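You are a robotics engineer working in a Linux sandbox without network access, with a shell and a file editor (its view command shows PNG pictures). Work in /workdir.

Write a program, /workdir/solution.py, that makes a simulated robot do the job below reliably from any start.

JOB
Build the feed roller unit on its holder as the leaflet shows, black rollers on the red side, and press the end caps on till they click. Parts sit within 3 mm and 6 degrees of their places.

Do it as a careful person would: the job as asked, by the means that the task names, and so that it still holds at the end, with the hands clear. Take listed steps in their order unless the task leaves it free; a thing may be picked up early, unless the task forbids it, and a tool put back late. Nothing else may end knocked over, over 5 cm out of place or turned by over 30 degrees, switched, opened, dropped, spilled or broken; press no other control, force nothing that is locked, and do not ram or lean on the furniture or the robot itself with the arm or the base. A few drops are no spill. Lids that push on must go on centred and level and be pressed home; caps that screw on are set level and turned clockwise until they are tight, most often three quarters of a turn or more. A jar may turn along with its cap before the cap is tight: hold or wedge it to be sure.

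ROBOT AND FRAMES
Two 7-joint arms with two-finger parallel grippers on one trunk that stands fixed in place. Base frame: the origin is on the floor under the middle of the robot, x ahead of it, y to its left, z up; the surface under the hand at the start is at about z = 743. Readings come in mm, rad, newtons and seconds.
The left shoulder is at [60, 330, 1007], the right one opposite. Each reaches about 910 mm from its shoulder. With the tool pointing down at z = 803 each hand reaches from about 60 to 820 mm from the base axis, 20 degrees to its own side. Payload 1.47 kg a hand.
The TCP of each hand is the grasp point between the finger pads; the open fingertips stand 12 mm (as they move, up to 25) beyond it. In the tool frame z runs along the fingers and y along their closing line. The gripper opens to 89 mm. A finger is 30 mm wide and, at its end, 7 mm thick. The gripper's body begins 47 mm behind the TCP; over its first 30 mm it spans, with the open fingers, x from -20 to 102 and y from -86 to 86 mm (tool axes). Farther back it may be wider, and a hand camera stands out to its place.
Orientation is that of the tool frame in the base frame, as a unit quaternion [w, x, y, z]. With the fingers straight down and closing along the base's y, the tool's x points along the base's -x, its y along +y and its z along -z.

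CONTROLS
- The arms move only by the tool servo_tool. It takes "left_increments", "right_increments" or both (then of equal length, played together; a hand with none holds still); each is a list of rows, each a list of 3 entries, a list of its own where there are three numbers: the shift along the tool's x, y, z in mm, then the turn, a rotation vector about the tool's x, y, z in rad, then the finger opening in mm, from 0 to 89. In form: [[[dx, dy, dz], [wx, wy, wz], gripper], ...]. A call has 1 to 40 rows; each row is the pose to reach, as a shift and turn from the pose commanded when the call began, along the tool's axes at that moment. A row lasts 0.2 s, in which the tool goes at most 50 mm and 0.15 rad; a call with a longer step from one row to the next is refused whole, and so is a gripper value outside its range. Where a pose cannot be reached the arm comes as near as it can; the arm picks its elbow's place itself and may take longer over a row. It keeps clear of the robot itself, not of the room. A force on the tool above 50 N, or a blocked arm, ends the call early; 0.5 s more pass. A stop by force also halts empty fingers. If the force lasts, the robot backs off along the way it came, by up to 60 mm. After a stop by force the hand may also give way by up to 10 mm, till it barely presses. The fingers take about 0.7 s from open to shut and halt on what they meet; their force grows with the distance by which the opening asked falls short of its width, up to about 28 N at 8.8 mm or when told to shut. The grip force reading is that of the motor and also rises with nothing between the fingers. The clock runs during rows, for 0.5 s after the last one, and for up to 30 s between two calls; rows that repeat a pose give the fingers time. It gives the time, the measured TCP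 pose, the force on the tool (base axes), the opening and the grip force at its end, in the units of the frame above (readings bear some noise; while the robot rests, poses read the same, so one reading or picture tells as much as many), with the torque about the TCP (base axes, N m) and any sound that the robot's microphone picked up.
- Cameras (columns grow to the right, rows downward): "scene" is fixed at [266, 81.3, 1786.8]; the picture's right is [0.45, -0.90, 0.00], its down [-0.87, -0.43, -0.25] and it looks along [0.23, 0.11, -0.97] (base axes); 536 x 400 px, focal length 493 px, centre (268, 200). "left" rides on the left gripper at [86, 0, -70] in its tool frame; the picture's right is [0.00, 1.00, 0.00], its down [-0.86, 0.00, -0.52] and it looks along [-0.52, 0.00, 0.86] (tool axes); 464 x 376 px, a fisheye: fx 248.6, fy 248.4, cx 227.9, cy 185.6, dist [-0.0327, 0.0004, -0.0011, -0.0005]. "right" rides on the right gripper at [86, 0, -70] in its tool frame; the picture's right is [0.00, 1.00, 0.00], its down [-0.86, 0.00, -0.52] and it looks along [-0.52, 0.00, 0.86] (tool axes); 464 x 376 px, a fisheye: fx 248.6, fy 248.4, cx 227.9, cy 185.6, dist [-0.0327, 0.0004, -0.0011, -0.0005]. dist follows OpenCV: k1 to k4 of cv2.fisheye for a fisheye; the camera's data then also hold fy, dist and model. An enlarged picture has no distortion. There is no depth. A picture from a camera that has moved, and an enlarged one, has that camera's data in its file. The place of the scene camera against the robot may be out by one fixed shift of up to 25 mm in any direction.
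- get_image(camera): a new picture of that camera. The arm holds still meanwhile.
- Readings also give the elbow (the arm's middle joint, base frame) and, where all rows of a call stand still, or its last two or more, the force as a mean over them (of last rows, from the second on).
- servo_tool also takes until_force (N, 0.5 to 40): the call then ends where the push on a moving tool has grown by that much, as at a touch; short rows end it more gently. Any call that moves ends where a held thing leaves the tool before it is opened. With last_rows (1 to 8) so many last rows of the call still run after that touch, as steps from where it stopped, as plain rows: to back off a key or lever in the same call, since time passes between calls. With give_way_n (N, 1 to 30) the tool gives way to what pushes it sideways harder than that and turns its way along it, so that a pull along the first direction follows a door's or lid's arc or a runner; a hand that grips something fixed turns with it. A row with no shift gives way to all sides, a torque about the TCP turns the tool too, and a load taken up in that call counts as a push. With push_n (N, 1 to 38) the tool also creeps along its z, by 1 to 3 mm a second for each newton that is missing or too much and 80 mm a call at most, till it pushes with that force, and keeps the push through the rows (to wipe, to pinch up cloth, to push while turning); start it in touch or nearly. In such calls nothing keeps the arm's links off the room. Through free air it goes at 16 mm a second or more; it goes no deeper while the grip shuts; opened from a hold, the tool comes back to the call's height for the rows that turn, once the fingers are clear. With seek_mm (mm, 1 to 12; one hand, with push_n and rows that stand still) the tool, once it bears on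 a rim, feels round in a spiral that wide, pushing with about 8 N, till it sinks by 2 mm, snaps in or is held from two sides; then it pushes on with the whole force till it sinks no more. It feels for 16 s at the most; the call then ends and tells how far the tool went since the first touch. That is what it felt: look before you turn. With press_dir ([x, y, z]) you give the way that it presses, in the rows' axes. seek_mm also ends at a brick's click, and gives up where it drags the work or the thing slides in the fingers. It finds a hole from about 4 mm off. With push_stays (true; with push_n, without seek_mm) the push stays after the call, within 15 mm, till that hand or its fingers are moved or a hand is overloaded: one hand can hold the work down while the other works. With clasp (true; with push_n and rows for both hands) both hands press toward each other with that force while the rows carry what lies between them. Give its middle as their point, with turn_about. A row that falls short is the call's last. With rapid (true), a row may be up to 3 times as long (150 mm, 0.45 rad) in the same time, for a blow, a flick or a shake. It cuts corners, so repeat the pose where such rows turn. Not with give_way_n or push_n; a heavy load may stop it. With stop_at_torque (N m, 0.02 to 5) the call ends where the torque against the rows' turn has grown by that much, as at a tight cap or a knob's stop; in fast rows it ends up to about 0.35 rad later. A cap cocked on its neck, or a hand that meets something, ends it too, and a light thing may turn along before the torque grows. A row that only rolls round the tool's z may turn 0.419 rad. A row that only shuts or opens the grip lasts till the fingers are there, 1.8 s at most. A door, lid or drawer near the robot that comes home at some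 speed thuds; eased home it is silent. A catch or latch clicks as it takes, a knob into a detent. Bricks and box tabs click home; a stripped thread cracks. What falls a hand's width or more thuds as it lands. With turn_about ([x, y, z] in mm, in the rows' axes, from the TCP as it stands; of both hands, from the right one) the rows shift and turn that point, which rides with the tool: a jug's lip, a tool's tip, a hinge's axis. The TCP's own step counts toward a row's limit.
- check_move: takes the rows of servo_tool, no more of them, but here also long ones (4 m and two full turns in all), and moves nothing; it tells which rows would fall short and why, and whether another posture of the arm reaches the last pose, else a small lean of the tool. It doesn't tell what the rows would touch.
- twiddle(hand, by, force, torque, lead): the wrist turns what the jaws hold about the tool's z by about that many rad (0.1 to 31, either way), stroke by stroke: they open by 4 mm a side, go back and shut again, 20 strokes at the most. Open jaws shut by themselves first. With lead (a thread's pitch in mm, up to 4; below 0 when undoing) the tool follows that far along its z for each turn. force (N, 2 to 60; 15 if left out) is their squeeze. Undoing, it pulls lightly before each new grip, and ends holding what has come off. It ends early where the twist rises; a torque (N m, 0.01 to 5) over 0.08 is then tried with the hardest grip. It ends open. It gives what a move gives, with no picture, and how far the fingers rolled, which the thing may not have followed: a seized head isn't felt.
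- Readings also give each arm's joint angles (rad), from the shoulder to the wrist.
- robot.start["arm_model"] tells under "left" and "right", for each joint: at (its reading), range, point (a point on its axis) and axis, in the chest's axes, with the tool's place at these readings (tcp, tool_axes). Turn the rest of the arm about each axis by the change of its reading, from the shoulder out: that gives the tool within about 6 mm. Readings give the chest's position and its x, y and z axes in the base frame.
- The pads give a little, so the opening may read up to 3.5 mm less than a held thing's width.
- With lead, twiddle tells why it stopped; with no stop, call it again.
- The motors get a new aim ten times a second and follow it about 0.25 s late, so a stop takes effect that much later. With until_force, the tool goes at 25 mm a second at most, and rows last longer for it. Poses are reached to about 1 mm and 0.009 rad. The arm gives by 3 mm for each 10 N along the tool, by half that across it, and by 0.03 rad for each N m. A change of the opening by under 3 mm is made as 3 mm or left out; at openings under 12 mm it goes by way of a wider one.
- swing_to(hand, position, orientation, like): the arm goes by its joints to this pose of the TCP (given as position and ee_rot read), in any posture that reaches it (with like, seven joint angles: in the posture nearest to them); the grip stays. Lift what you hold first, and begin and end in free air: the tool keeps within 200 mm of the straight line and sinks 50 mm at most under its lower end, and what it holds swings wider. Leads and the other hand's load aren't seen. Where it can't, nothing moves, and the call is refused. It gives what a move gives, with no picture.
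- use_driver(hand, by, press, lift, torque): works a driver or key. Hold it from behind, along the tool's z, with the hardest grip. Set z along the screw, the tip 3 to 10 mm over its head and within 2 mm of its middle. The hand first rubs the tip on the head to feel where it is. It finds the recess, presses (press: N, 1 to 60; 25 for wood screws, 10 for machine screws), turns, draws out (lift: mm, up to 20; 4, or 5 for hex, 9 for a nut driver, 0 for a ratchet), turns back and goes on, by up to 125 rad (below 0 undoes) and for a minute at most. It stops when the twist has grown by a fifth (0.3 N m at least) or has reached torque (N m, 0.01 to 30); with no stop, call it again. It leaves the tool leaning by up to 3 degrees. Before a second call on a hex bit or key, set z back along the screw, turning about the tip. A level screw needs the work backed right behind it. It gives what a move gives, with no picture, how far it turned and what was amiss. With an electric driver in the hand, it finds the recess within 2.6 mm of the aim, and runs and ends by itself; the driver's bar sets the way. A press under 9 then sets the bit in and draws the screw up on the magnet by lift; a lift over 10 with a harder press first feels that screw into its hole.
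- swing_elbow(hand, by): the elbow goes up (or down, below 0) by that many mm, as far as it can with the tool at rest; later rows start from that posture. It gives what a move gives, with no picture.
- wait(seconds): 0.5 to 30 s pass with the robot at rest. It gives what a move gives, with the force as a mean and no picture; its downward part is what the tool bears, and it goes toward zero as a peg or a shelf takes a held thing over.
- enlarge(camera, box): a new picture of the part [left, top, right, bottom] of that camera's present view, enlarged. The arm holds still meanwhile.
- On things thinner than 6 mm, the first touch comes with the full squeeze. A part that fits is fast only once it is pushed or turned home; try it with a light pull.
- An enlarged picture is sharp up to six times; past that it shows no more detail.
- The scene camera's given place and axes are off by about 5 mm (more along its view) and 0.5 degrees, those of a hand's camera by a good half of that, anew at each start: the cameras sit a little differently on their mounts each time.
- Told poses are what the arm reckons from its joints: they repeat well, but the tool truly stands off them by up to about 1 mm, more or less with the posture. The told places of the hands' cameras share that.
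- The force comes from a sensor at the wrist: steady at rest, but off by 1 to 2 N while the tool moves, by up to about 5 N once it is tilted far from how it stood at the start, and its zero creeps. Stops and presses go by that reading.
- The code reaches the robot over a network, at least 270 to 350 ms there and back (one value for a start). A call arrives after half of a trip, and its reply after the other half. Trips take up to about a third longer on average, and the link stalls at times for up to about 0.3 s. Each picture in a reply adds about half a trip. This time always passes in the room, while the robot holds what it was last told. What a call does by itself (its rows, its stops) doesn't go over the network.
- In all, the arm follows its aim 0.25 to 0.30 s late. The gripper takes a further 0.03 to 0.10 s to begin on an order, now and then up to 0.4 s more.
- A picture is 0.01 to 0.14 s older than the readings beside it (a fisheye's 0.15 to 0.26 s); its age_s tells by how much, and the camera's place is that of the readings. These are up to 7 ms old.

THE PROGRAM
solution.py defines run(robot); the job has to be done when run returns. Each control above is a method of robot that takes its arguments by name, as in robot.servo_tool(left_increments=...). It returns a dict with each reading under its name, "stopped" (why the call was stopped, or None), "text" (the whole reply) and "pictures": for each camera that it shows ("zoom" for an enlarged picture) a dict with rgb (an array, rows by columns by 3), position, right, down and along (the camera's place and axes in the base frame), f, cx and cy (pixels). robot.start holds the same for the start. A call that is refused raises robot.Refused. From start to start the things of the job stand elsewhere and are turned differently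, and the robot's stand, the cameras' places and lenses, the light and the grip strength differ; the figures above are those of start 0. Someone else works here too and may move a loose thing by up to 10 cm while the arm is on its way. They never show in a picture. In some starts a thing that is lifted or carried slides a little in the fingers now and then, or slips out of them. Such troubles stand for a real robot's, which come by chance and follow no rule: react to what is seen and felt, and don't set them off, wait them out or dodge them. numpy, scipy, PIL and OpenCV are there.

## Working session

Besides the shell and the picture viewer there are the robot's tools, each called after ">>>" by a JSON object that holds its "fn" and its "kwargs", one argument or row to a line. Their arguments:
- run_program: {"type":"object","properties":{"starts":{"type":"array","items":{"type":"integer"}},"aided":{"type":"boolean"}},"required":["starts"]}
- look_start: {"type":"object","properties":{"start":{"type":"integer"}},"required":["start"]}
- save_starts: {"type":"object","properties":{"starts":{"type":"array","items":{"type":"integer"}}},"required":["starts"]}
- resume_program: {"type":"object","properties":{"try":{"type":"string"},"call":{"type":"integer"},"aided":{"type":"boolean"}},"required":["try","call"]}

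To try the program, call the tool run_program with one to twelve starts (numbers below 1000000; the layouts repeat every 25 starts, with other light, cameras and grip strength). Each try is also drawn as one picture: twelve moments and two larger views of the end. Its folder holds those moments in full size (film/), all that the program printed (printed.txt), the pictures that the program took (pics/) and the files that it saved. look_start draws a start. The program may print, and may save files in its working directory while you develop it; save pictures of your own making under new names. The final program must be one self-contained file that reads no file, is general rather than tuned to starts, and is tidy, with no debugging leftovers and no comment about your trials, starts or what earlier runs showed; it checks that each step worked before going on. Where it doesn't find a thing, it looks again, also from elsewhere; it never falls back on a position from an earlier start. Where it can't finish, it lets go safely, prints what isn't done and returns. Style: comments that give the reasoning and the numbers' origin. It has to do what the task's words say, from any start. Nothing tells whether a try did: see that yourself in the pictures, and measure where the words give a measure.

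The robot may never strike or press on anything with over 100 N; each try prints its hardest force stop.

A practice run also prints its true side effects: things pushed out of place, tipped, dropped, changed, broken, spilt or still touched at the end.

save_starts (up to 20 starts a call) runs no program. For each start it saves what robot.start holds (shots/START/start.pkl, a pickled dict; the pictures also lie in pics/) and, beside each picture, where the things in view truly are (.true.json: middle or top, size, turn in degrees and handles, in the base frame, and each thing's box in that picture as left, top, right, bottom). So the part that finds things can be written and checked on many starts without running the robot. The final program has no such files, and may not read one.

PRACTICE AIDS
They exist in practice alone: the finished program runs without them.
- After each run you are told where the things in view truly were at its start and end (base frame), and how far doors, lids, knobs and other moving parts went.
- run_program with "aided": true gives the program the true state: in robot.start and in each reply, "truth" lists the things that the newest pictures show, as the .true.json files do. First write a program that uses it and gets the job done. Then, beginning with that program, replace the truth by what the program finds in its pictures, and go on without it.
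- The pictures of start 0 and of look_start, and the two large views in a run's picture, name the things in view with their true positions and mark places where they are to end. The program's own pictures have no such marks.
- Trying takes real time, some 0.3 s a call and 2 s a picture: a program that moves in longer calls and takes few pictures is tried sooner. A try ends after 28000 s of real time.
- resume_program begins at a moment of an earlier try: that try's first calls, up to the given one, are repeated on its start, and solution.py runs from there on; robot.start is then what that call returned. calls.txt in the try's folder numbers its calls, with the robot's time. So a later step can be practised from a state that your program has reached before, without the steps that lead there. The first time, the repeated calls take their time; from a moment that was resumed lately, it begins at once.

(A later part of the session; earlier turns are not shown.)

```bash
cd /workdir && cat src/c_arm.py src/d_parts.py
```

```text
# --------------------------------------------------------------------------------------
# Arms
# --------------------------------------------------------------------------------------
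# A stance of the tool is (x, y, z, azimuth, lean). The azimuth is the side on which the hand's
# camera stands; the lean tips the fingers toward that side. The pads stay upright at any lean,
# so a leaning hand still holds a part upright, and it reaches up to 140 mm farther.

# From arm_model: shoulder to wrist when stretched, and the wrist's place behind and beside the TCP.
ARM_LENGTH, WRIST_BEHIND, WRIST_BESIDE = 648.9, 247.0, 76.0
# The last joint turns 175 degrees either way from "camera outward"; the elbow's swing uses up 35.
MAX_TWIST = np.radians(140)
# With more slack than this the wrist is within 230 mm of the shoulder, and the elbow sinks.
CRAMPED = 420.0


class Trouble(Exception):
    """Something did not work out, but may at another try."""


class Slip(Trouble):
    """A part has left the fingers."""


class GiveUp(Exception):
    """The job cannot be finished."""


def tool_pose(stance):
    c, s = np.cos(stance[4]), np.sin(stance[4])
    return Pose(stance[:3], turn_z(stance[3]) @ np.array([[c, 0, s], [0, -1, 0], [s, 0, -c]]))


def stance_for(point, in_tool, azimuth, lean):
    """The stance that brings a point of the tool frame to a point of the room."""
    axes = tool_pose([0, 0, 0, azimuth, lean]).R
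    return np.r_[point - axes @ np.asarray(in_tool, float), azimuth, lean]


def raised(stance, height):
    return stance + [0, 0, height, 0, 0]


def finger_length(opening):
    """Fingertips beyond the TCP: they swing on 57 mm links, from 25 mm at 16 mm open to 12 at 89."""
    return np.sqrt(57.0 ** 2 - ((opening - 16) / 2) ** 2) - 32.0


def hand_boxes(inner, outer):
    """The hand as boxes (x0, x1, |y|0, |y|1, z0, z1), its fingers anywhere between two openings.

    Sizes are from the robot's description and from side views of the gripper.
    """
    tip, a, b = finger_length(inner), inner / 2, outer / 2
    return np.array([
        (-15, 15, a, b + 7, tip - 13, tip),  # fingertips
        (-15, 15, a, b + 14, tip - 42, tip - 12),  # fingers
        (-17, 17, a, b + 21, tip - 56, tip - 41),  # hinges
        (-17, 17, a, b + 39, tip - 66, tip - 54),  # links
        (-17, 17, a, 57 + 0.34 * outer, -100, tip - 64),  # knuckles
        (-34, 34, 0, 56, -160, -47),  # body
        (-59, -33, 0, 20, -128, -84),  # box on its back
        (33, 85, 0, 10, -135, -82),  # camera strut
        (72, 116, 0, 18, -102, -60),  # camera
        (-50, 50, 0, 55, -300, -160),  # flange and wrist
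    ], float)


class Arm:
    def __init__(self, cell, side):
        self.cell, self.side = cell, side
        self.sign = 1 if side == "left" else -1
        self.shoulder = np.add(cell.readings["chest position"], [60.0, 330.0 * self.sign, 0.0])
        self.opening = 89.0
        self.lens = Picture(cell.call("get_image", camera=side)["pictures"][side])
        self.told_mount = self.pose.inverse() * self.lens.told
        self.sent = Pose()  # all moves asked for, summed up
        self.mount = Pose()  # correction of the told camera, found by calibration
        self.holder = None  # the holder's pose as this arm's joints reckon it

    def reading(self, name):
        return np.array(self.cell.readings[f"{self.side}_{name}"], float)

    @property
    def pose(self):
        return Pose(self.reading("position"), Rotation.from_quat(np.roll(self.reading("ee_rot"), -1)).as_matrix())

    @property
    def eye(self):
        return self.pose * self.told_mount * self.mount

    @property
    def stance(self):
        pose = self.pose
        azimuth = heading(pose.R[:, 1]) + np.pi / 2
        # The wrist's rolls tell on which side of its stop the hand is, and so which way it can turn.
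        about = heading(pose.p - self.reading("elbow")) + self.sign * self.reading("joint angles")[[4, 6]].sum()
        return np.r_[pose.p, about + wrap(azimuth - about), np.arctan2(pose.R[2, 0], -pose.R[2, 2])]

    def outward(self, point):
        return heading(point[:2] - self.shoulder[:2])

    def unwound(self, stance):
        out = self.outward(stance)
        return np.r_[stance[:3], out + wrap(stance[3] - out), stance[4]]

    def wrist(self, stance):
        pose = tool_pose(stance)
        on_axis = pose([0, 0, -WRIST_BEHIND])
        back = self.shoulder - on_axis
        return on_axis + WRIST_BESIDE * unit(back - (back @ pose.R[:, 2]) * pose.R[:, 2])

    def slack(self, stance):
        """How much farther the arm could stretch."""
        return ARM_LENGTH - np.linalg.norm(self.wrist(stance) - self.shoulder)

    def reaches(self, stance, slack=14.0):
        return self.slack(stance) > slack and abs(wrap(stance[3] - self.outward(stance))) < MAX_TWIST

    def within_reach(self, stance):
        """The stance, drawn level toward the shoulder as far as is needed to reach it."""
        stance = np.array(stance, float)
        for _ in range(4):
            stance[:2] += max(4.0 - self.slack(stance), 0) * unit(self.shoulder[:2] - stance[:2])
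        return stance

    def is_at(self, stance):
        miss = self.pose.inverse() * tool_pose(stance)
        return np.linalg.norm(miss.p) < 3 and Rotation.from_matrix(miss.R).magnitude() < 0.03

    def holds(self, kind):
        """The pads give, so a held part reads up to 3.5 mm too narrow; empty fingers shut right up."""
        return self.opening == 0 and -4.5 < self.reading("width") - kind.width < 2

    def boxes(self):
        width = float(self.reading("width"))
        return hand_boxes(*sorted([width, self.opening or width]))

    def wound_up(self):
        """Over many moves the upper arm rolls away, which lowers the elbow and eats up the wrist's range."""
        return np.any(np.abs(self.reading("joint angles")[[2, 4]]) > [0.9, 1.5])

    def unwind(self, stance):
        """Swings to the stance with the elbow on top."""
        out = self.outward(stance)
        quaternion = np.roll(Rotation.from_matrix(tool_pose(stance).R).as_quat(), 1)
        self.cell.call("swing_to", hand=self.side, position=stance[:3].tolist(), orientation=quaternion.tolist(),
                       like=[float(q) for q in (-self.sign * out, 0, 0, 2, 0, 1.2, self.sign * (stance[3] - out))])

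    def path(self, stances, step=45.0):
        """One stance for each row: straight legs that start and end gently, so no corner is cut."""
        rows = []
        for a, b in zip(stances, stances[1:]):
            length = max(np.linalg.norm(b[:3] - a[:3]) / step, np.linalg.norm(b[3:] - a[3:]) / 0.135)
            speeds = np.ones(max(int(np.ceil(length)), 1))
            if step > 10 and length > 0.3:
                speeds = np.r_[0.4, np.ones(int(np.ceil(max(length - 0.8, 0)))), 0.4]
            rows += [self.within_reach(a + (b - a) * t) for t in np.cumsum(speeds) / speeds.sum()]
        return rows

    def play(self, stances, **options):
        """Runs the rows, in as many calls as they need. Tells whether all of them ran.

        The rows count from the measured pose, so each call also makes up for what the last fell short.
        """
        stances = list(stances)
        while stances:
            start, rows, last = self.pose.inverse(), [], Pose()
            while stances and len(rows) < 40 and Rotation.from_matrix(last.R).magnitude() < 2.8:
                step = last.inverse() * start * tool_pose(stances[0])
                twist = Rotation.from_matrix(step.R).as_rotvec()
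                # A row may go 50 mm and 0.15 rad; a longer step is split.
                parts = np.ceil(max(np.linalg.norm(step.p) / 49, np.linalg.norm(twist) / 0.145, 1))
                if parts == 1:
                    stances.pop(0)
                last = last * Pose(step.p / parts, turn(twist / parts))
                rows.append([last.p.tolist(), Rotation.from_matrix(last.R).as_rotvec().tolist(), float(self.opening)])
            self.sent = self.sent * last
            if self.cell.call("servo_tool", **{f"{self.side}_increments": rows}, **options)["stopped"]:
                return False
        return True

    def move(self, *stances, step=45.0, settle=0, **options):
        rows = self.path([self.stance] + [self.unwound(s) for s in stances], step)
        return self.play(rows + rows[-1:] * settle, **options)

    def rise(self, height, step=20.0):
        return self.move(raised(self.stance, height), step=step)

    def retrace(self, mark):
        """Takes back all that was asked since `sent` read `mark`: a bent arm springs back without scraping."""
        back = self.sent.inverse() * mark
        twist = Rotation.from_matrix(back.R).as_rotvec()
        rows = [[(t * back.p).tolist(), (t * twist).tolist(), float(self.opening)] for t in np.linspace(0.1, 1, 10)]
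        self.cell.call("servo_tool", **{f"{self.side}_increments": rows})

    def grip(self, opening):
        self.opening = opening
        self.cell.call("servo_tool", **{f"{self.side}_increments": [[[0, 0, 0], [0, 0, 0], float(opening)]] * 2})
        return float(self.reading("width"))

    def snapshot(self):
        return Picture(self.cell.call("get_image", camera=self.side)["pictures"][self.side], self.mount)

    def zoom(self, points, margin):
        """An enlarged picture of those points and `margin` mm around them."""
        eye = self.eye
        around = margin * np.array([eye.R[:, 0], -eye.R[:, 0], eye.R[:, 1], -eye.R[:, 1]])
        pixels = self.lens.project((np.atleast_2d(points)[:, None] + around).reshape(-1, 3), eye)
        # A box under a sixth of the picture's width shows no more detail.
        half = np.clip(np.ptp(pixels, axis=0).max() / 2, self.lens.size[0] / 12, self.lens.size[1] / 2 - 1)
        middle = np.clip((pixels.min(0) + pixels.max(0)) / 2, half + 0.5, self.lens.size - half - 0.5)
        box = np.r_[middle - half, middle + half].tolist()
        return Picture(self.cell.call("enlarge", camera=self.side, box=box)["pictures"]["zoom"], self.mount)


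class Cell:
    """The link to the robot, with its newest readings."""

    def __init__(self, robot):
        self.robot = robot
        self.readings = dict(robot.start)
        self.replies = []  # dev
        self.clicks = 0
        self.arms = [Arm(self, "left"), Arm(self, "right")]

    def call(self, control, **arguments):
        try:
            reply = getattr(self.robot, control)(**arguments)
        except self.robot.Refused as refusal:
            raise Trouble(f"{control} was refused: {refusal}") from refusal
        self.readings.update(reply)
        self.replies.append(reply["text"])  # dev
        self.clicks += bool(re.search(r"heard:.*(snap|click)", reply["text"]))
        return reply


# --------------------------------------------------------------------------------------
# The things (sizes in mm, measured in calibrated close-ups)
# --------------------------------------------------------------------------------------
# The holder's frame lies in the middle of its top; x points to the red side, y to the red label.
HOLDER_HEIGHT, SHAFT_X = 26.0, 20.0
LABEL = np.array([38.0, 28.6, 0.0])
HOLDER_OUTLINE = np.vstack([rectangle(-75, 75, -40, 40, 0, 5), rectangle(5.8, 70.2, 19.9, 37.3, 0, 2.5),
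                            circle(4.4, -1.6, SHAFT_X, 20), circle(4.4, -1.6, -SHAFT_X, 20)])
HOLDER_CORNERS = np.array([(x, y, 0) for x in (-75, 75) for y in (-40, 40)], float)


def holder_shape(_eye):
    return HOLDER_OUTLINE


def block_points(length, width, height):
    """Points over the top and the sides of a block, as obstacles (x, y, z, radius)."""
    x, y = length / 2, width / 2
    rings = [rectangle(-x, x, -y, y, z, step) for z, step in ((height, 2.5), (height / 2, 8), (0, 10))]
    rings += [rectangle(-x + d, x - d, -y + d, y - d, height, 12) for d in np.arange(12, y, 12)]
    return np.vstack(rings)[:, :4] * [1, 1, 1, 0]


class Kind:
    """A sort of thing. Its own frame lies in the middle of its underside, z up.

    `bands` says how its top looks: (from radius, to radius, colour, least share of that colour).
    """

    is_rod = False

    def __init__(self, name, count, width, height, bands):
        self.name, self.count, self.bands = name, count, bands
        self.length, self.width, self.height = width, width, height

    def top_shape(self, eye):
        """The outline without the lower part of a rod, which a rack or other parts hide."""
        outline = self.shape(eye)
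        return outline[outline[:, 2] > self.height - 25]

    def held_shape(self, eye):
        """The outline without the upper part of a rod, which the hand hides."""
        outline = self.shape(eye)
        return outline[outline[:, 2] < 30]

    def guesses(self, spot):
        """The poses that it may have when its bands are seen around that spot."""
        return [Pose(spot - self.height * UP)]

    def resting(self, spot, tilt=0.0, yaw=0.0):
        """Its pose on a spot of the mat: upright, on its side with its top toward `yaw`, or upside down."""
        axes = turn_z(yaw) @ turn([0, tilt, 0])
        middle = spot + UP * (self.width if on_side(tilt) else self.height) / 2
        return Pose(middle - axes[:, 2] * self.height / 2, axes)


def on_side(tilt):
    return abs(np.cos(tilt)) < 0.5


class Turned(Kind):
    """A round part, given by the (radius, height) of its rims and those of its hole, from the bottom up."""

    def __init__(self, name, count, colour, profile, bands=(), hole=None, toothed=False):
        self.colour, self.profile = colour, np.array(profile, float)
        super().__init__(name, count, 2 * self.profile[:, 0].max(), self.profile[-1, 1], bands)
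        if hole is None:  # a bore for the shaft: 9.4 mm wide, with a 1 mm chamfer
            hole = [(4.7, self.height - 1.05), (5.7, self.height)]
        self.hole = np.array(hole or [(0, 0)], float)
        self.all_rims, self.plain_rims = (np.vstack([circle(r, z, count=int(22 + 2 * r)) for r, z in rims if r])
                                          for rims in (profile + hole, hole if toothed else profile + hole))
        self.is_rod = self.height > 3 * self.width
        if self.is_rod:
            self.bulk = np.array([(0, 0, z, self.width / 2) for z in np.arange(self.height - 4, 0, -5)])
        else:
            self.bulk = np.vstack([circle(self.width / 2, z, count=int(0.7 * self.width))
                                   for z in (self.height, self.height / 2, 0)])[:, :4] * [1, 1, 1, 0]

    def shape(self, eye):
        aside = np.hypot(*eye[:2])
        side_view = aside > 1.5 * abs(eye[2] - self.height / 2)
        outline = [self.all_rims if side_view else self.plain_rims]
        for (r0, z0), (r1, z1) in zip(self.profile, self.profile[1:]):
            if r0 == r1 and (side_view or self.is_rod) and aside > 2 * r0:
                for side in (-1, 1):
                    flank = turn_z(heading(eye) + side * np.arccos(r0 / aside))[:, 0] * r0
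                    count = int(3 + (z1 - z0) / 5)
                    outline.append(line(flank + z0 * UP, flank + z1 * UP, count + 10 * side_view))
        outline = np.vstack(outline)
        # A point is hidden if the line of sight passes through the part.
        along = outline[:, None, :3] + unit(eye - outline[:, :3])[:, None] * np.geomspace(0.4, 60, 14)[:, None]
        r, z = np.hypot(along[..., 0], along[..., 1]), along[..., 2]
        solid = ((z > 0) & (z < self.height) & (r < np.interp(z, *self.profile.T[::-1]) - 0.03)
                 & (r > np.interp(z, *self.hole.T[::-1]) + 0.03))
        return outline[~solid.any(1)]


class Block(Kind):
    """A rectangular thing; its bands lie around a point `mark_x` along its length."""

    def __init__(self, name, count, size, bands, mark_x=0.0, marks=()):
        super().__init__(name, count, size[1], size[2], bands)
        self.length, self.mark_x = size[0], mark_x
        self.outline = np.vstack([rectangle(-size[0] / 2, size[0] / 2, -size[1] / 2, size[1] / 2, size[2], 4), *marks])
        self.bulk = block_points(*size)

    def shape(self, _eye):
        return self.outline

    def guesses(self, spot):
        angles = np.radians(np.arange(0, 360 if self.mark_x else 180, 4))
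        return [Pose(spot - turn_z(a) @ [self.mark_x, 0, self.height], turn_z(a)) for a in angles]


PILLAR_X = 54.0
STEEL = Turned("short steel spacer", 4, "grey", [(7.5, 0.4), (7.5, 9.4), (6.9, 10)],
               [(0, 3.5, "hollow", 0.7), (5.2, 7.2, "grey", 0.55), (9.5, 12, "mat", 0.5)])
BRASS = Turned("long brass spacer", 2, "gold", [(7.5, 0.4), (7.5, 17.4), (6.9, 18)],
               [(0, 3.5, "hollow", 0.7), (5.2, 7.2, "gold", 0.6), (9.5, 12, "mat", 0.4)])
WHITE = Turned("white roller", 2, "grey", [(19.5, 1.1), (19.5, 20.9), (18.3, 22)],
               [(7, 12, "grey", 0.8), (13, 18, "white", 0.8), (22, 25, "mat", 0.3)])
BLACK = Turned("black roller", 2, "dark", [(19.5, 2.2), (19.5, 19.7), (18.4, 20.9), (12.7, 21.1), (12, 22)],
               [(7, 11, "grey", 0.75), (14, 18.5, "dark", 0.7), (22, 25, "mat", 0.3)])
YELLOW = Turned("yellow gear", 1, "gold", [(22, 0), (22, 12)],
                [(7, 13, "gold", 0.8), (16, 19.5, "gold", 0.8), (24, 27, "mat", 0.3)], toothed=True)
BLUE = Turned("blue wheel", 1, "blue", [(14, 0), (14, 12)],
              [(6.5, 12.5, "blue", 0.8), (16, 19, "mat", 0.35)], toothed=True)
CAP = Turned("end cap", 2, "red", [(8, 0.5), (8, 11.8), (5, 14.3)],
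             [(0, 3, "red", 0.6), (0, 7, "red", 0.75), (10.5, 13, "mat", 0.4)], hole=[(3.5, 0), (0, 10)])
SHAFT = Turned("shaft", 2, "grey", [(3.5, 0), (4.5, 1), (4.5, 138.5), (3.5, 139.1), (3.5, 147), (2.5, 148.1)], hole=[])
PILLAR = Turned("pillar", 2, "dark", [(2.4, 0), (3.5, 1.1), (3.5, 8.9), (6, 9), (6, 91.7), (3.5, 92), (3.5, 99.6),
                                      (2.4, 100.7)], hole=[])
PLATE = Block("bearing plate", 2, (132, 26, 12), [(6.3, 8, "gold", 0.5), (9.7, 12.3, "grey", 0.7)], SHAFT_X,
              [circle(r, 12, side * x, 24) for r, x in ((8.5, SHAFT_X), (5.85, SHAFT_X), (4.85, PILLAR_X))
               for side in (-1, 1)])
RACK = Block("rack", 2, (100, 60, 34), [(0, 27, "white", 0.7), (61, 66, "mat", 0.35)])
ON_THE_MAT = (STEEL, BRASS, WHITE, BLACK, YELLOW, BLUE, CAP, PLATE, RACK)
# A rack holds a shaft and a pillar, this far from its middle and with their feet this high.
RACK_X, RACK_FLOOR = 24.0, 12.0
HOLDER = Block("holder", 1, (150, 80, HOLDER_HEIGHT), ())
HOLDER.bulk = np.vstack([HOLDER.bulk] + [block_points(22, 24, 8) + [x, 0, 0, 0] for x in (-86, 86)])  # its lugs
# The leaflet is an A3 board that leans back by 25 degrees.
LEAFLET = Kind("leaflet", 1, 420.0, 272.0, ())
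LEAFLET.bulk = np.array([(x, -up * np.sin(0.42), up * np.cos(0.42), 8)
                         for x in np.linspace(-210, 210, 25) for up in np.linspace(0, 300, 18)])


# How high above a part's underside the fingers take it: flat parts by the fingertips' lower corner,
# clear of the mat; rods by the middle of the pads, with the rod's top clear of the palm.
GRIP_HEIGHT = {STEEL: 2.5, CAP: 2.5, PLATE: 3, YELLOW: 3, BLUE: 3, BRASS: 6, WHITE: 7, BLACK: 7,
               SHAFT: 112, PILLAR: 78}
HOLE_DEPTH, PIN_LENGTH = 20.0, 9.0
TIP_Z = SHAFT.height - HOLE_DEPTH


class Seat:
    """Where a part ends in the holder's frame, and how far it slides down to get there."""

    def __init__(self, step, kind, x, z, travel):
        self.kind, self.x, self.z, self.travel = kind, x, z, travel
        self.name = f"step {step}: {kind.name}" + (" on the red side" if x > 0 else " on the plain side" if x else "")

    def pose(self, holder):
        return holder * Pose([self.x, 0, self.z])


def leaflet_seats():
    """The leaflet's steps 2 to 12. Of each pair, the first part goes on the red side."""
    seats, z = [Seat(2, SHAFT, x, -HOLE_DEPTH, HOLE_DEPTH) for x in (SHAFT_X, -SHAFT_X)], 0.0
    for step, kinds in enumerate(([PLATE], [STEEL, STEEL], [BLACK, WHITE], [BRASS, BRASS], [BLACK, WHITE],
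                                  [STEEL, STEEL], [PILLAR, PILLAR], [PLATE], [YELLOW, BLUE], [CAP, CAP]), 3):
        if PILLAR in kinds:
            seats += [Seat(step, PILLAR, x, PLATE.height - PIN_LENGTH, PIN_LENGTH) for x in (PILLAR_X, -PILLAR_X)]
            z = PLATE.height + PILLAR.height - 2 * PIN_LENGTH  # the top plate rests on the pillars
        else:
            places = [0.0] if PLATE in kinds else [SHAFT_X, -SHAFT_X]
            seats += [Seat(step, kind, x, z, TIP_Z - z) for kind, x in zip(kinds, places)]
            z += kinds[0].height
    return seats
```

```bash
cd /workdir && cat src/e_find.py
```

```text
# --------------------------------------------------------------------------------------
# Finding things
# --------------------------------------------------------------------------------------

def blobs(picture, mask, height):
    """Middle, direction, length and width of each patch of a mask, taken to lie at that height."""
    contours, _ = cv2.findContours(mask.astype(np.uint8), cv2.RETR_LIST, cv2.CHAIN_APPROX_NONE)
    for contour in contours:
        if len(contour) >= 12 and picture.rays(contour[:, 0])[:, 2].max() < -0.15:
            points = picture.on_plane(contour[:, 0], height * UP)
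            middle, (a, b), angle = cv2.minAreaRect(points[:, :2].astype(np.float32))
            yield np.r_[middle, height], np.radians(angle + 90 * (a < b)), max(a, b), min(a, b)


def holder_in(picture, height):
    """The holder's pose and its support, starting from red patches the size of its label (64 x 17 mm)."""
    red, green, blue = np.moveaxis(picture.rgb.astype(float), 2, 0)
    mask = (red > 1.4 * green) & (red > 1.25 * blue) & (red > 45)
    results = [(None, 0.0)]
    # The table's height and the camera's are each uncertain by some 10 mm.
    for level in (height, height - 12, height + 12):
        for middle, angle, length, width in blobs(picture, mask, level):
            if 45 < length < 85 and 9 < width < 28:
                guesses = [Pose(middle - axes @ LABEL, axes) for axes in (turn_z(angle), turn_z(angle + np.pi))]
                results.append(locate(picture, holder_shape, guesses, SLIDE_AND_TURN + shifts(5, UP), 8, 2.5))
    return max(results, key=lambda result: result[1])


def calibrate(pictures, poses):
    """The error of a hand camera's mount, and the holder's pose, from several views of the holder.

    Only the true mount makes views from different sides and leans agree on one place.
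    """
    pairs = []
    for picture, pose in zip(pictures, poses):
        pixels, normals = picture.draw(HOLDER_OUTLINE, pose)
        found, good = picture.pair(pixels, normals, 1.5)
        pairs.append((picture, HOLDER_OUTLINE[good, :3], found[good], normals[good]))
    first = Pose(poses[0].p, turn_z(heading(poses[0].R[:, 0])))
    # Likely sizes: the holder is level; the mount is off by some 3 mm and 0.3 degrees.
    likely = np.array([50, 50, 50, 0.002, 0.002, 1, 3, 3, 3, 0.005, 0.005, 0.005])

    def misses(x):
        holder, mount = first.nudged(x[:6]), Pose().nudged(x[6:])
        return np.concatenate([
            np.sum((picture.project(holder(points), picture.told * mount) - found) * normals, 1)
            / picture.scale(holder.p) for picture, points, found, normals in pairs] + [x / likely])

    result = least_squares(misses, np.zeros(12), x_scale=likely)
    holder = first.nudged(result.x[:6] * [1, 1, 1, 0, 0, 1])
    return Pose().nudged(result.x[6:]), holder, np.sqrt(np.mean(result.fun[:-12] ** 2))


def colour_masks(picture):
    """Sorts the pixels by colour. Tint and brightness vary from camera to camera, so they are judged against the mat."""
    red, green, blue = np.moveaxis(cv2.GaussianBlur(picture.rgb.astype(np.float32), (0, 0), 0.8) + 4, 2, 0)
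    greenish = (green > 1.1 * red) & (green ** 2 > 1.3 * red * blue) & (green < 250)
    if greenish.mean() > 0.02:  # where white is white, the mat has 0.73 of its green in red and 0.88 in blue
        red, blue = (c * share / np.median((c / green)[greenish]) for c, share in ((red, 0.73), (blue, 0.88)))
    mat = (green > 1.13 * red) & (green > 1.03 * blue) & (blue > 0.62 * green)
    level = np.median(green[mat]) if mat.mean() > 0.02 else 130.0
    top, low = np.max([red, green, blue], 0), np.min([red, green, blue], 0)
    plain = (top < 1.35 * low) & ~mat
    return {"mat": mat,
            "grey": plain & (red > 0.55 * level),
            "white": plain & (red > 0.95 * level),
            "dark": (top < 0.85 * level) & (top < 1.35 * low + 8) & ~mat,
            "hollow": mat | (red < 0.7 * level),
            "gold": (red > 1.3 * blue) & (green > 1.2 * blue) & (red > 0.86 * green) & (red < 1.75 * green),
            "red": (red > 1.45 * green) & (red > 1.35 * blue) & (green < 1.4 * blue),
            "blue": (blue > 1.45 * red) & (blue > 1.2 * green)}


def ring_kernel(inner, outer):
    n = int(outer) + 1
    radius = np.hypot(*np.mgrid[-n:n + 1, -n:n + 1])
    kernel = ((radius >= inner) & (radius <= outer)).astype(np.float32)
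    return kernel / kernel.sum()


def colour_spots(picture, masks, kind, middle, span):
    """Places within `span` of a point of the mat where the colours around match a kind's top."""
    pitch = 1.5 if kind is RACK else 0.6
    steps = np.arange(-span - kind.bands[-1][1], span + kind.bands[-1][1], pitch)
    grid = middle + np.dstack([*np.meshgrid(steps, steps), np.full((len(steps),) * 2, kind.height)])
    pixels = picture.project(grid).astype(np.float32)
    score, enough = 0, True
    for inner, outer, colour, least in kind.bands:
        plan = cv2.remap(masks[colour].astype(np.float32), pixels, None, cv2.INTER_LINEAR)
        share = cv2.filter2D(plan, -1, ring_kernel(inner / pitch, outer / pitch), borderType=cv2.BORDER_CONSTANT)
        score, enough = score + share * (0.3 if colour == "mat" else 1), enough & (share >= least)
    score = (score * enough).astype(np.float32)
    for _ in range(6):
        _, top, _, (col, row) = cv2.minMaxLoc(score)
        if top <= 0:
            return
        yield grid[row, col]
        cv2.circle(score, (col, row), int(0.7 * kind.width / pitch), 0, -1)


class Thing:
    def __init__(self, kind, pose, support=1.0):
        self.kind, self.pose, self.support = kind, pose, support

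    @property
    def stands(self):
        return self.pose.tilt() < 0.5

    def bulk(self):
        return np.column_stack([self.pose(self.kind.bulk[:, :3]), self.kind.bulk[:, 3]])


# Parts of one colour show few of their edges; a rack is so plain that other things half match it.
LEAST_SUPPORT = {WHITE: 0.35, YELLOW: 0.3, BLUE: 0.3, CAP: 0.4, RACK: 0.75}


def detect(picture, kinds, middle, span):
    """Things of these kinds that stand on the mat near a point: proposed by colour, confirmed by outline."""
    masks, found = colour_masks(picture), []
    for kind in kinds:
        for spot in colour_spots(picture, masks, kind, middle, span):
            pose, support = locate(picture, kind.shape, kind.guesses(spot), SLIDE_AND_TURN, 25 if kind is RACK else 3)
            if support > LEAST_SUPPORT.get(kind, 0.5):
                # A view that cuts the thing off leaves its place in doubt, so a whole view outranks it.
                pixels, _ = picture.draw(kind.shape(pose.local(picture.eye.p)), pose)
                found.append(Thing(kind, pose, support * picture.inside(pixels).mean()))
    return sorted(found, key=lambda thing: -thing.support)


def cover(picture, things, margin):
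    """The pixels that show these things or lie within `margin` mm of them."""
    mask = np.zeros(picture.size[::-1], np.uint8)
    for thing in things:
        bulk = thing.bulk()
        hull = cv2.convexHull(np.clip(picture.project(bulk[:, :3]), -1e4, 1e4).astype(np.int32))
        scale = picture.f[0] / np.linalg.norm(bulk[:, :3].mean(0) - picture.eye.p)
        cv2.fillConvexPoly(mask, hull, 1)
        cv2.polylines(mask, [hull], True, 1, int(1 + 2 * scale * (bulk[0, 3] + margin)))
    return mask > 0


def strays(picture, kind, known, table):
    """Patches of a kind's colour and size that no known thing accounts for, each given by its two ends."""
    mask = (colour_masks(picture)[kind.colour] & ~cover(picture, known, 2)).astype(np.uint8)
    # Shiny metal mirrors the mat in streaks, which are closed up.
    mask = cv2.morphologyEx(mask, cv2.MORPH_CLOSE, np.ones((7, 7), np.uint8))
    for middle, angle, length, width in blobs(picture, mask, table + kind.width / 2):
        if width > 4 and 7 < length < 1.6 * max(kind.width, kind.height):
            yield middle + np.outer([-0.5, 0.5], length * turn_z(angle)[:, 0])


def explain(picture, kind, ends, known, table):
    """The part that best explains such a patch, whichever way up it has come to rest."""
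    spot, length = np.r_[ends.mean(0)[:2], table], np.linalg.norm(ends[1] - ends[0])
    if kind.is_rod:
        # Only a piece of a shiny rod may show its colour. Of a standing rod, the top always does.
        yaws = heading(ends[1] - ends[0]) + np.radians(np.arange(-4, 5, 2))
        tops = picture.on_plane(picture.project(ends), spot + kind.height * UP)
        families = [([Pose(top - kind.height * UP) for top in tops], 10)]
        families += [([kind.resting(spot, np.pi / 2, yaw + half) for yaw in yaws], abs(kind.height - length) / 2 + 8)
                     for half in (0, np.pi)]
    else:
        families = [([kind.resting(spot, tilt)], 10) for tilt in ((0, np.pi) if kind is CAP else (0,))]
        families += [([kind.resting(spot, np.pi / 2, yaw + half) for yaw in np.radians(np.arange(0, 180, 10))], 10)
                     for half in (0, np.pi)]
    things = [Thing(kind, *locate(picture, kind.shape, guesses, SLIDE_AND_TURN, reach)) for guesses, reach in families]
    # Half an outline fits on any edge, such as the table's. A real part also hides the mat, and has it all around.
    mat, free = colour_masks(picture)["mat"], ~cover(picture, known, 2)
    for thing in things:
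        inside = cover(picture, [thing], 0)
        around = cover(picture, [thing], 6) & ~cover(picture, [thing], 2) & free
        thing.support *= (inside & free & ~mat).sum() / (inside.sum() + 1) * (mat[around].sum() / (around.sum() + 1)) ** 2
    EXPLAINED[:] = things  # dev
    return max(things, key=lambda thing: thing.support)


EXPLAINED = []  # dev
def mat_evidence(pictures, points):
    """For each point: 1 if some picture shows mat there, -1 if all show something else, 0 if unseen."""
    mat = seen = False
    for picture in pictures:
        pixels = picture.project(points).astype(np.float32)
        layers = np.dstack([colour_masks(picture)["mat"], picture.rgb.max(2) > 12]).astype(np.uint8)
        shown = cv2.remap(layers, pixels, None, cv2.INTER_NEAREST) > 0
        mat, seen = mat | shown[..., 0], seen | shown[..., 1]
    return np.where(mat, 1.0, -1.0 * seen).astype(np.float32)


def find_leaflet(pictures, holder):
    """The middle of the leaflet's lower edge: a gap of its width in the mat behind the holder."""
    pitch, border, depth = 3.0, 8, 20
    pattern = np.ones((depth + border, int(LEAFLET.width / pitch) + 2 * border), np.float32)
    pattern[:depth, border:-border] = -0.5
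    x, y = np.meshgrid(np.arange(-450, 450, pitch), np.arange(-420, -60, pitch))
    grid = np.dstack([x, y, np.full(x.shape, -HOLDER_HEIGHT)])
    evidence, results = mat_evidence(pictures, holder(grid)), []
    for angle in np.radians(np.arange(-20, 21)):
        turned = (grid @ turn_z(angle).T - grid[0, 0])[..., :2] / pitch
        plan = cv2.remap(evidence, turned.astype(np.float32), None, cv2.INTER_LINEAR)
        _, top, _, (col, row) = cv2.minMaxLoc(cv2.matchTemplate(plan, pattern, cv2.TM_CCORR))
        foot = Pose(turn_z(angle) @ grid[row + depth, col + pattern.shape[1] // 2], turn_z(angle))
        results.append((holder * foot, top / np.abs(pattern).sum()))
    return max(results, key=lambda result: result[1])
```

```bash
cd /workdir && cat src/f_plan.py
```

```text
# --------------------------------------------------------------------------------------
# Planning
# --------------------------------------------------------------------------------------

LEANS = np.radians([0, 7, 14, 21, 28, 35, 42])
# A quarter turn between these leans stands a fallen part up. At the first the camera clears the mat
# by 16 mm, at the second the box on the hand's back clears it by 22.
BACK, AHEAD = np.radians([-33, 57])
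AWKWARD = 7.0  # a plan that costs more is not worth it: the part is moved to a free spot first


class Hold:
    """How a part lies in the hand: its origin in the tool frame, and the lean at which it is upright."""

    def __init__(self, kind, origin, lean, cost=0.0):
        self.kind, self.origin, self.lean, self.cost = kind, origin, lean, cost
        self.pose = Pose(origin, tool_pose([0, 0, 0, 0, lean]).R.T)

    def stance(self, point, azimuth, tilt=0.0):
        """The stance that has the part at a point, with its top tilted ahead by that much."""
        return stance_for(point, self.origin, azimuth, wrap(self.lean - tilt))

    def stances(self, pose, holder):
        """A plate or a lying part is held across its width; others from any side, square to the holder among them."""
        tilt = pose.tilt()
        count, axes = (2, pose.R) if self.kind is PLATE else (24, holder.R)
        ways = [(heading(axes[:, 0]) + 2 * np.pi * i / count, tilt) for i in range(count)]
        if on_side(tilt):
            ways = [(heading(side * pose.R[:, 2]), side * tilt) for side in (1, -1)]
        return [stance for stance in (self.stance(pose.p, *way) for way in ways) if BACK - 0.01 < stance[4] < AHEAD + 0.01]

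    def box(self):
        """The held part as one more box of the hand."""
        half = self.kind.length / 2
        corners = self.pose([(x, 0, z) for x in (-half, half) for z in (0, self.kind.height)])
        low, high = corners.min(0), corners.max(0)
        return np.array([low[0], high[0], 0, self.kind.width / 2, low[2], high[2]])


def grasp(kind, lean, offset=0.0):
    """The hold on an upright part that stands `offset` mm off the fingers' middle."""
    ahead, _, up = tool_pose([0, 0, 0, 0, lean]).R
    tip = finger_length(kind.width)
    # A leaning fingertip's edge slopes, so a flat part goes near its lower corner to be well covered.
    covered = 0.25 * kind.height / max(np.tan(lean), 1e-3)
    if kind.is_rod:
        point = np.array([offset, 0, tip - 12])
    else:
        point = [-15, 0, tip] + ahead * (min(15, covered) + offset if kind is PLATE else min(15 + offset, covered))
    # Costs count in units of 10 degrees of lean.
    cost = np.degrees(lean) / 10 + abs(offset) / (20 if kind is PLATE else 6)
    return Hold(kind, point - GRIP_HEIGHT[kind] * up, lean, cost)


def holds(kind, offsets):
    return sorted((grasp(kind, lean, offset) for lean in LEANS for offset in offsets), key=lambda hold: hold.cost)


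def fallen_grasp(kind, lean, tilt, cost=0.0):
    """The hold on a part whose top is tilted ahead by a quarter or a half turn.

    The fingertips' lower corner stays 1.2 mm over the mat. The part's middle lies only 2 to 5 mm inside
    their edge, so that it has not far to drop when, after a quarter turn, the other corner meets the mat.
    """
    depth, slope = (kind.width if on_side(tilt) else kind.height) / 2 - 1.2, max(abs(np.sin(lean)), 1e-3)
    along = min((depth - 2 * np.cos(lean)) / slope, 15)
    inside = min((depth - along * slope) / np.cos(lean), 5)
    point = np.array([np.copysign(15 - along, -lean), 0, finger_length(kind.width) - inside])
    axis = tool_pose([0, 0, 0, 0, lean + tilt]).R[2]
    return Hold(kind, point - axis * (GRIP_HEIGHT[kind] if kind.is_rod else kind.height / 2), wrap(lean + tilt), cost)


def relay_holds(thing):
    """Ways to take a thing for a move on the mat: (its pose, the hold, its tilt when it is set down)."""
    kind, poses = thing.kind, [thing.pose]
    if thing.stands:
        # By the very edge of the fingers, a part can be taken even from right beside the holder.
        offsets = (0, -20, 20, -40, 40) if kind is PLATE else (0, -6, 6, -9, 9, -12, 12)
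        return [(thing.pose, hold, 0.0) for hold in holds(kind, offsets)]
    tilt = np.pi / 2 if on_side(thing.pose.tilt()) else np.pi
    if kind not in (CAP, SHAFT):  # the others are alike at both ends
        poses.append(thing.pose * Pose(kind.height * UP, turn([np.pi, 0, 0])))
    ways = [(fallen_grasp(kind, BACK, tilt), tilt - np.pi / 2), (fallen_grasp(kind, AHEAD, -tilt), tilt - np.pi / 2)]
    # Where there is no room for such leans, the part is first moved as it lies.
    ways += [(fallen_grasp(kind, lean, side * tilt, 5 + 4 * abs(lean)), tilt)
             for lean in np.linspace(BACK, AHEAD, 12) for side in (1, -1)]
    return [(pose, *way) for way in ways for pose in poses]


class Option:
    """One way to take a part or to leave it. `fall` is how far it slides by itself once let go."""

    def __init__(self, cost, stance=None, opening=None, fall=0.0):
        self.cost, self.stance, self.opening, self.fall = cost, stance, opening, fall


def cheapest(options):
    return min(options, key=lambda option: option.cost, default=Option(np.inf))


class Plan:
    def __init__(self, arm, thing, hold, take, leave):
        self.arm, self.thing, self.hold, self.take, self.leave = arm, thing, hold, take, leave
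        self.cost = hold.cost + take.cost + leave.cost


def strain(arm, stance):
    """The cost of a stance that is far out, twisted, or cramped against the shoulder."""
    twist, slack = abs(wrap(stance[3] - arm.outward(stance))), arm.slack(stance)
    return (twist / 2.2) ** 4 + max(50 - slack, 0) / 25 + max(slack - CRAMPED, 0) / 15 + (500 - slack) / 600


def sighting_stance(arm, stance, seat):
    """Above the seat and aside, so that the camera sees past the held part to where it is to go."""
    above = raised(stance, seat.travel + (90 if seat.kind is PILLAR else 30))  # the rollers would hide a pillar
    if not seat.kind.is_rod:
        ahead, aside, _ = turn_z(stance[3]).T
        above[:3] += 35 * np.copysign(1, aside @ (arm.shoulder - stance[:3])) * aside - 40 * ahead
    return above


class Scene:
    """What stands where, and how a hand gets about between it."""

    def __init__(self):
        self.table = 743.0  # as told, to some 10 mm, until the holder has been measured
        self.holder = None
        self.fixed = []  # the holder, the leaflet and what is built
        self.loose = []
        self.failed = []

    def stock(self, kind):
        return sorted((thing for thing in self.loose if thing.kind is kind), key=lambda thing: -thing.support)

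    def is_ours(self, thing, picture):
        """Rules out the next bench's parts, the holder's bolts, the leaflet's drawings, a rod's rims and what is built."""
        x, y, _ = np.abs(self.holder.local(thing.pose.p))
        if x > 510 or y > 360 or (x < 75 and y < 40) or (x < 97 and y < 12):
            return False
        top = thing.pose([0, 0, thing.kind.height])
        sight = unit(picture.eye.p - top) if picture else UP
        screens = [other.bulk() for other in self.fixed if other.kind is not HOLDER]
        screens += [other.bulk() for other in self.loose if other.kind.is_rod and thing.kind is STEEL]
        return all((np.linalg.norm(np.cross(b[:, :3] - top, sight), axis=1) - b[:, 3]).min() > 7 for b in screens)

    def hidden(self, points, eye):
        """Which of these points lie behind the holder or a rack."""
        along = points[:, None] + unit(eye - points)[:, None] * np.arange(2, 90, 2)[:, None]
        blocks = [thing for thing in self.fixed + self.loose if thing.kind in (HOLDER, RACK)]
        sizes = [np.array([b.kind.length / 2, b.kind.width / 2, b.kind.height]) for b in blocks]
        return np.any([(np.abs(b.pose.local(along)) < size).all(2).any(1) for b, size in zip(blocks, sizes)], 0)

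    def note(self, seen):
        same = [t for t in self.stock(seen.kind) if np.linalg.norm(t.pose.p - seen.pose.p) < 0.7 * t.kind.width]
        if not same:
            self.loose.append(seen)
        elif seen.support > same[0].support:
            same[0].pose, same[0].support = seen.pose, seen.support

    def grudge(self, stance):
        """The extra cost of a stance that has failed before, so that a new try differs from the last."""
        return sum(2.0 for other in self.failed if np.linalg.norm(other[:3] - stance[:3]) < 2.5
                   and np.abs(wrap(other[3:] - stance[3:])).max() < 0.1)

    def obstacles(self, without=None):
        return np.vstack([np.zeros((0, 4))] + [t.bulk() for t in self.fixed + self.loose if t is not without])

    @staticmethod
    def clearance(arm, stance, boxes, obstacles):
        """The least gap between the obstacles and the hand's boxes or the forearm (65 mm in radius)."""
        if not len(obstacles):
            return np.inf
        wrist = arm.wrist(stance)
        back, offsets = unit(arm.shoulder - wrist), obstacles[:, :3] - wrist
        along = np.clip(offsets @ back, 0, 200)
        gaps = np.linalg.norm(offsets - along[:, None] * back, axis=1) - 65
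        near = np.linalg.norm(obstacles[:, :2] - stance[:2], axis=1) < 260
        points = tool_pose(stance).local(obstacles[near, :3])[:, None]
        points[..., 1] = np.abs(points[..., 1])
        outside = np.maximum(np.maximum(boxes[:, 0::2] - points, points - boxes[:, 1::2]), 0)
        gaps[near] = np.minimum(gaps[near], np.linalg.norm(outside, axis=2).min(1, initial=np.inf))
        return (gaps - obstacles[:, 3]).min()

    def at_mat(self, arm, hold, pose, obstacles):
        """The best way for a hand to get at a part with that pose on the mat or in its rack."""
        options, width = [], hold.kind.width
        for stance in hold.stances(pose, self.holder):
            if arm.reaches(stance, 6) and arm.reaches(raised(stance, 60 if hold.kind.is_rod else 30), 4):
                for play in (22, 10):
                    gap = self.clearance(arm, stance, hand_boxes(width, width + play), obstacles)
                    if gap > 0.8:
                        cost = strain(arm, stance) + self.grudge(stance) + 12 / min(gap, 20) - 0.6 + (22 - play) / 12
                        options.append(Option(cost, stance, width + play))
                    if gap > 20:
                        break
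        return cheapest(options)

    def at_seat(self, arm, hold, seat, obstacles):
        """The best way to bring a part to its seat: as far down as the hand can follow it."""
        pose, width, options = seat.pose(arm.holder), hold.kind.width, []
        obstacles = obstacles[obstacles[:, 2] > pose.p[2] + 1]
        boxes = hand_boxes(width, width + 8)
        boxes[:5, 2] = max(width / 2, 11)  # a shaft that runs through the part clears the fingers' insides
        for stance in hold.stances(pose, self.holder):
            if not (arm.reaches(stance) and arm.reaches(raised(stance, seat.travel + 20), 10)
                    and arm.slack(sighting_stance(arm, stance, seat)) > 0):
                continue
            # Rods have to be led all the way; other parts till they are well on the shaft.
            for fall in np.arange(0, 1 if hold.kind.is_rod else max(seat.travel - hold.kind.height - 12, 1), 4):
                gap = self.clearance(arm, raised(stance, fall), boxes, obstacles)
                if gap > 4:
                    cost = strain(arm, raised(stance, seat.travel)) + self.grudge(stance) + fall / 20 + 3 / min(gap, 8)
                    options.append(Option(cost, stance, width + 8, fall))
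                    break
        return cheapest(options)

    def plan(self, arms, things, seat):
        """The cheapest way for one hand to bring one of these things to the seat."""
        best, everything = Option(np.inf), self.obstacles()
        others = [self.obstacles(thing) for thing in things]
        for hold in holds(seat.kind, (0, -6, 6) if seat.kind is PILLAR else (0,)):
            for arm in arms:
                if things and hold.cost + 0.5 < best.cost:
                    take, thing = min(((self.at_mat(arm, hold, t.pose, o), t) for t, o in zip(things, others)),
                                      key=lambda pair: pair[0].cost)
                    if hold.cost + take.cost < best.cost:
                        best = cheapest([best, Plan(arm, thing, hold, take, self.at_seat(arm, hold, seat, everything))])
        return best

    def awkward(self, arms, seats):
        """Rehearses the build and gives the things that no hand could fetch well when their turn comes."""
        trial, things = copy(self), []
        for seat in seats:
            stock = [thing for thing in trial.loose if thing.kind is seat.kind]
            if stock:
                plan = trial.plan(arms, stock, seat)
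                used = plan.thing if np.isfinite(plan.cost) else stock[0]
                things += [used] * int(plan.cost > AWKWARD and not seat.kind.is_rod)
                trial.loose = [thing for thing in trial.loose if thing is not used]
            trial.fixed = trial.fixed + [Thing(seat.kind, seat.pose(self.holder))]
        return things

    def free_spots(self, kind, tilt=0.0):
        """Some poses on the mat with room around them, those that both arms reach well first.

        They keep 80 mm from the table's front edge, in case the part rolls.
        """
        obstacles, spots = cKDTree(self.obstacles()[:, :2]), []
        for x in np.arange(-300, 301, 20):
            for y in np.arange(-100, 181, 20):
                for quarter in range(4 if on_side(tilt) else 1):
                    pose = self.holder * kind.resting([x, y, -HOLDER_HEIGHT], tilt, quarter * np.pi / 2)
                    room = obstacles.query(pose(kind.bulk[:, :3])[:, :2])[0].min()
                    if room > 25:
                        spots.append((np.hypot(pose.p[0] - 500, pose.p[1]) - 5 * min(room, 60), pose))
        return [pose for _, pose in sorted(spots, key=lambda spot: spot[0])][:100:5]

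    def plan_relay(self, arms, thing):
        """A way to bring a thing to a free spot: when it has fallen over, or no one hand can take it all the way."""
        best, obstacles, ways = Option(np.inf), self.obstacles(thing), relay_holds(thing)
        spots = {tilt: self.free_spots(thing.kind, tilt) for tilt in {way[2] for way in ways}}
        for pose, hold, tilt in ways:
            for arm in arms:
                take = self.at_mat(arm, hold, pose, obstacles) if hold.cost < best.cost else best
                if hold.cost + take.cost < best.cost:
                    leaves = (self.at_mat(arm, hold, spot, obstacles) for spot in spots[tilt])
                    plan = Plan(arm, thing, hold, take, next((o for o in leaves if o.cost < 2), Option(np.inf)))
                    if plan.cost < best.cost:
                        best, thing.pose = plan, pose
        return best

    def route(self, arm, start, goal, boxes):
        """Up, across and down, as low as keeps 25 mm from everything."""
        obstacles, routes = self.obstacles(), []
        lowest = max(start[2], goal[2])
        for height in np.arange(lowest, max(self.table + 400, lowest + 1), 20):
            up, over = raised(start, height - start[2]), raised(goal, height - goal[2])
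            gap = min(self.clearance(arm, s, boxes, obstacles) for s in arm.path([up, over], 20))
            # Straight up from where a hand may stand is free, unless the arm's reach bends the way.
            for end, top in ((start, up), (goal, over)):
                bent = [s for s in arm.path([end, top], 20) if np.linalg.norm(s[:2] - end[:2]) > 3]
                gap = min([gap] + [3 * self.clearance(arm, s, boxes, obstacles) for s in bent])
            routes.append((gap, [up, over, goal]))
            if gap >= 25:
                break
        return max(routes, key=lambda route: route[0])[1]

    def low_route(self, arm, start, goal, boxes):
        """A route that climbs to a high goal late: a part that slips out from up there may bounce off the table."""
        halts = np.linspace(start, goal, 9)[1:]
        halts[:, 2] = start[2] + 20
        up, over, _ = max((self.route(arm, start, halt, boxes) for halt in halts),
                          key=lambda leg: np.linalg.norm(leg[1][:2] - start[:2]) * (goal[2] - leg[1][2]))
        if over[2] > goal[2] - 30:
            return self.route(arm, start, goal, boxes)
        return [up, over] + self.route(arm, over, goal, boxes)
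```

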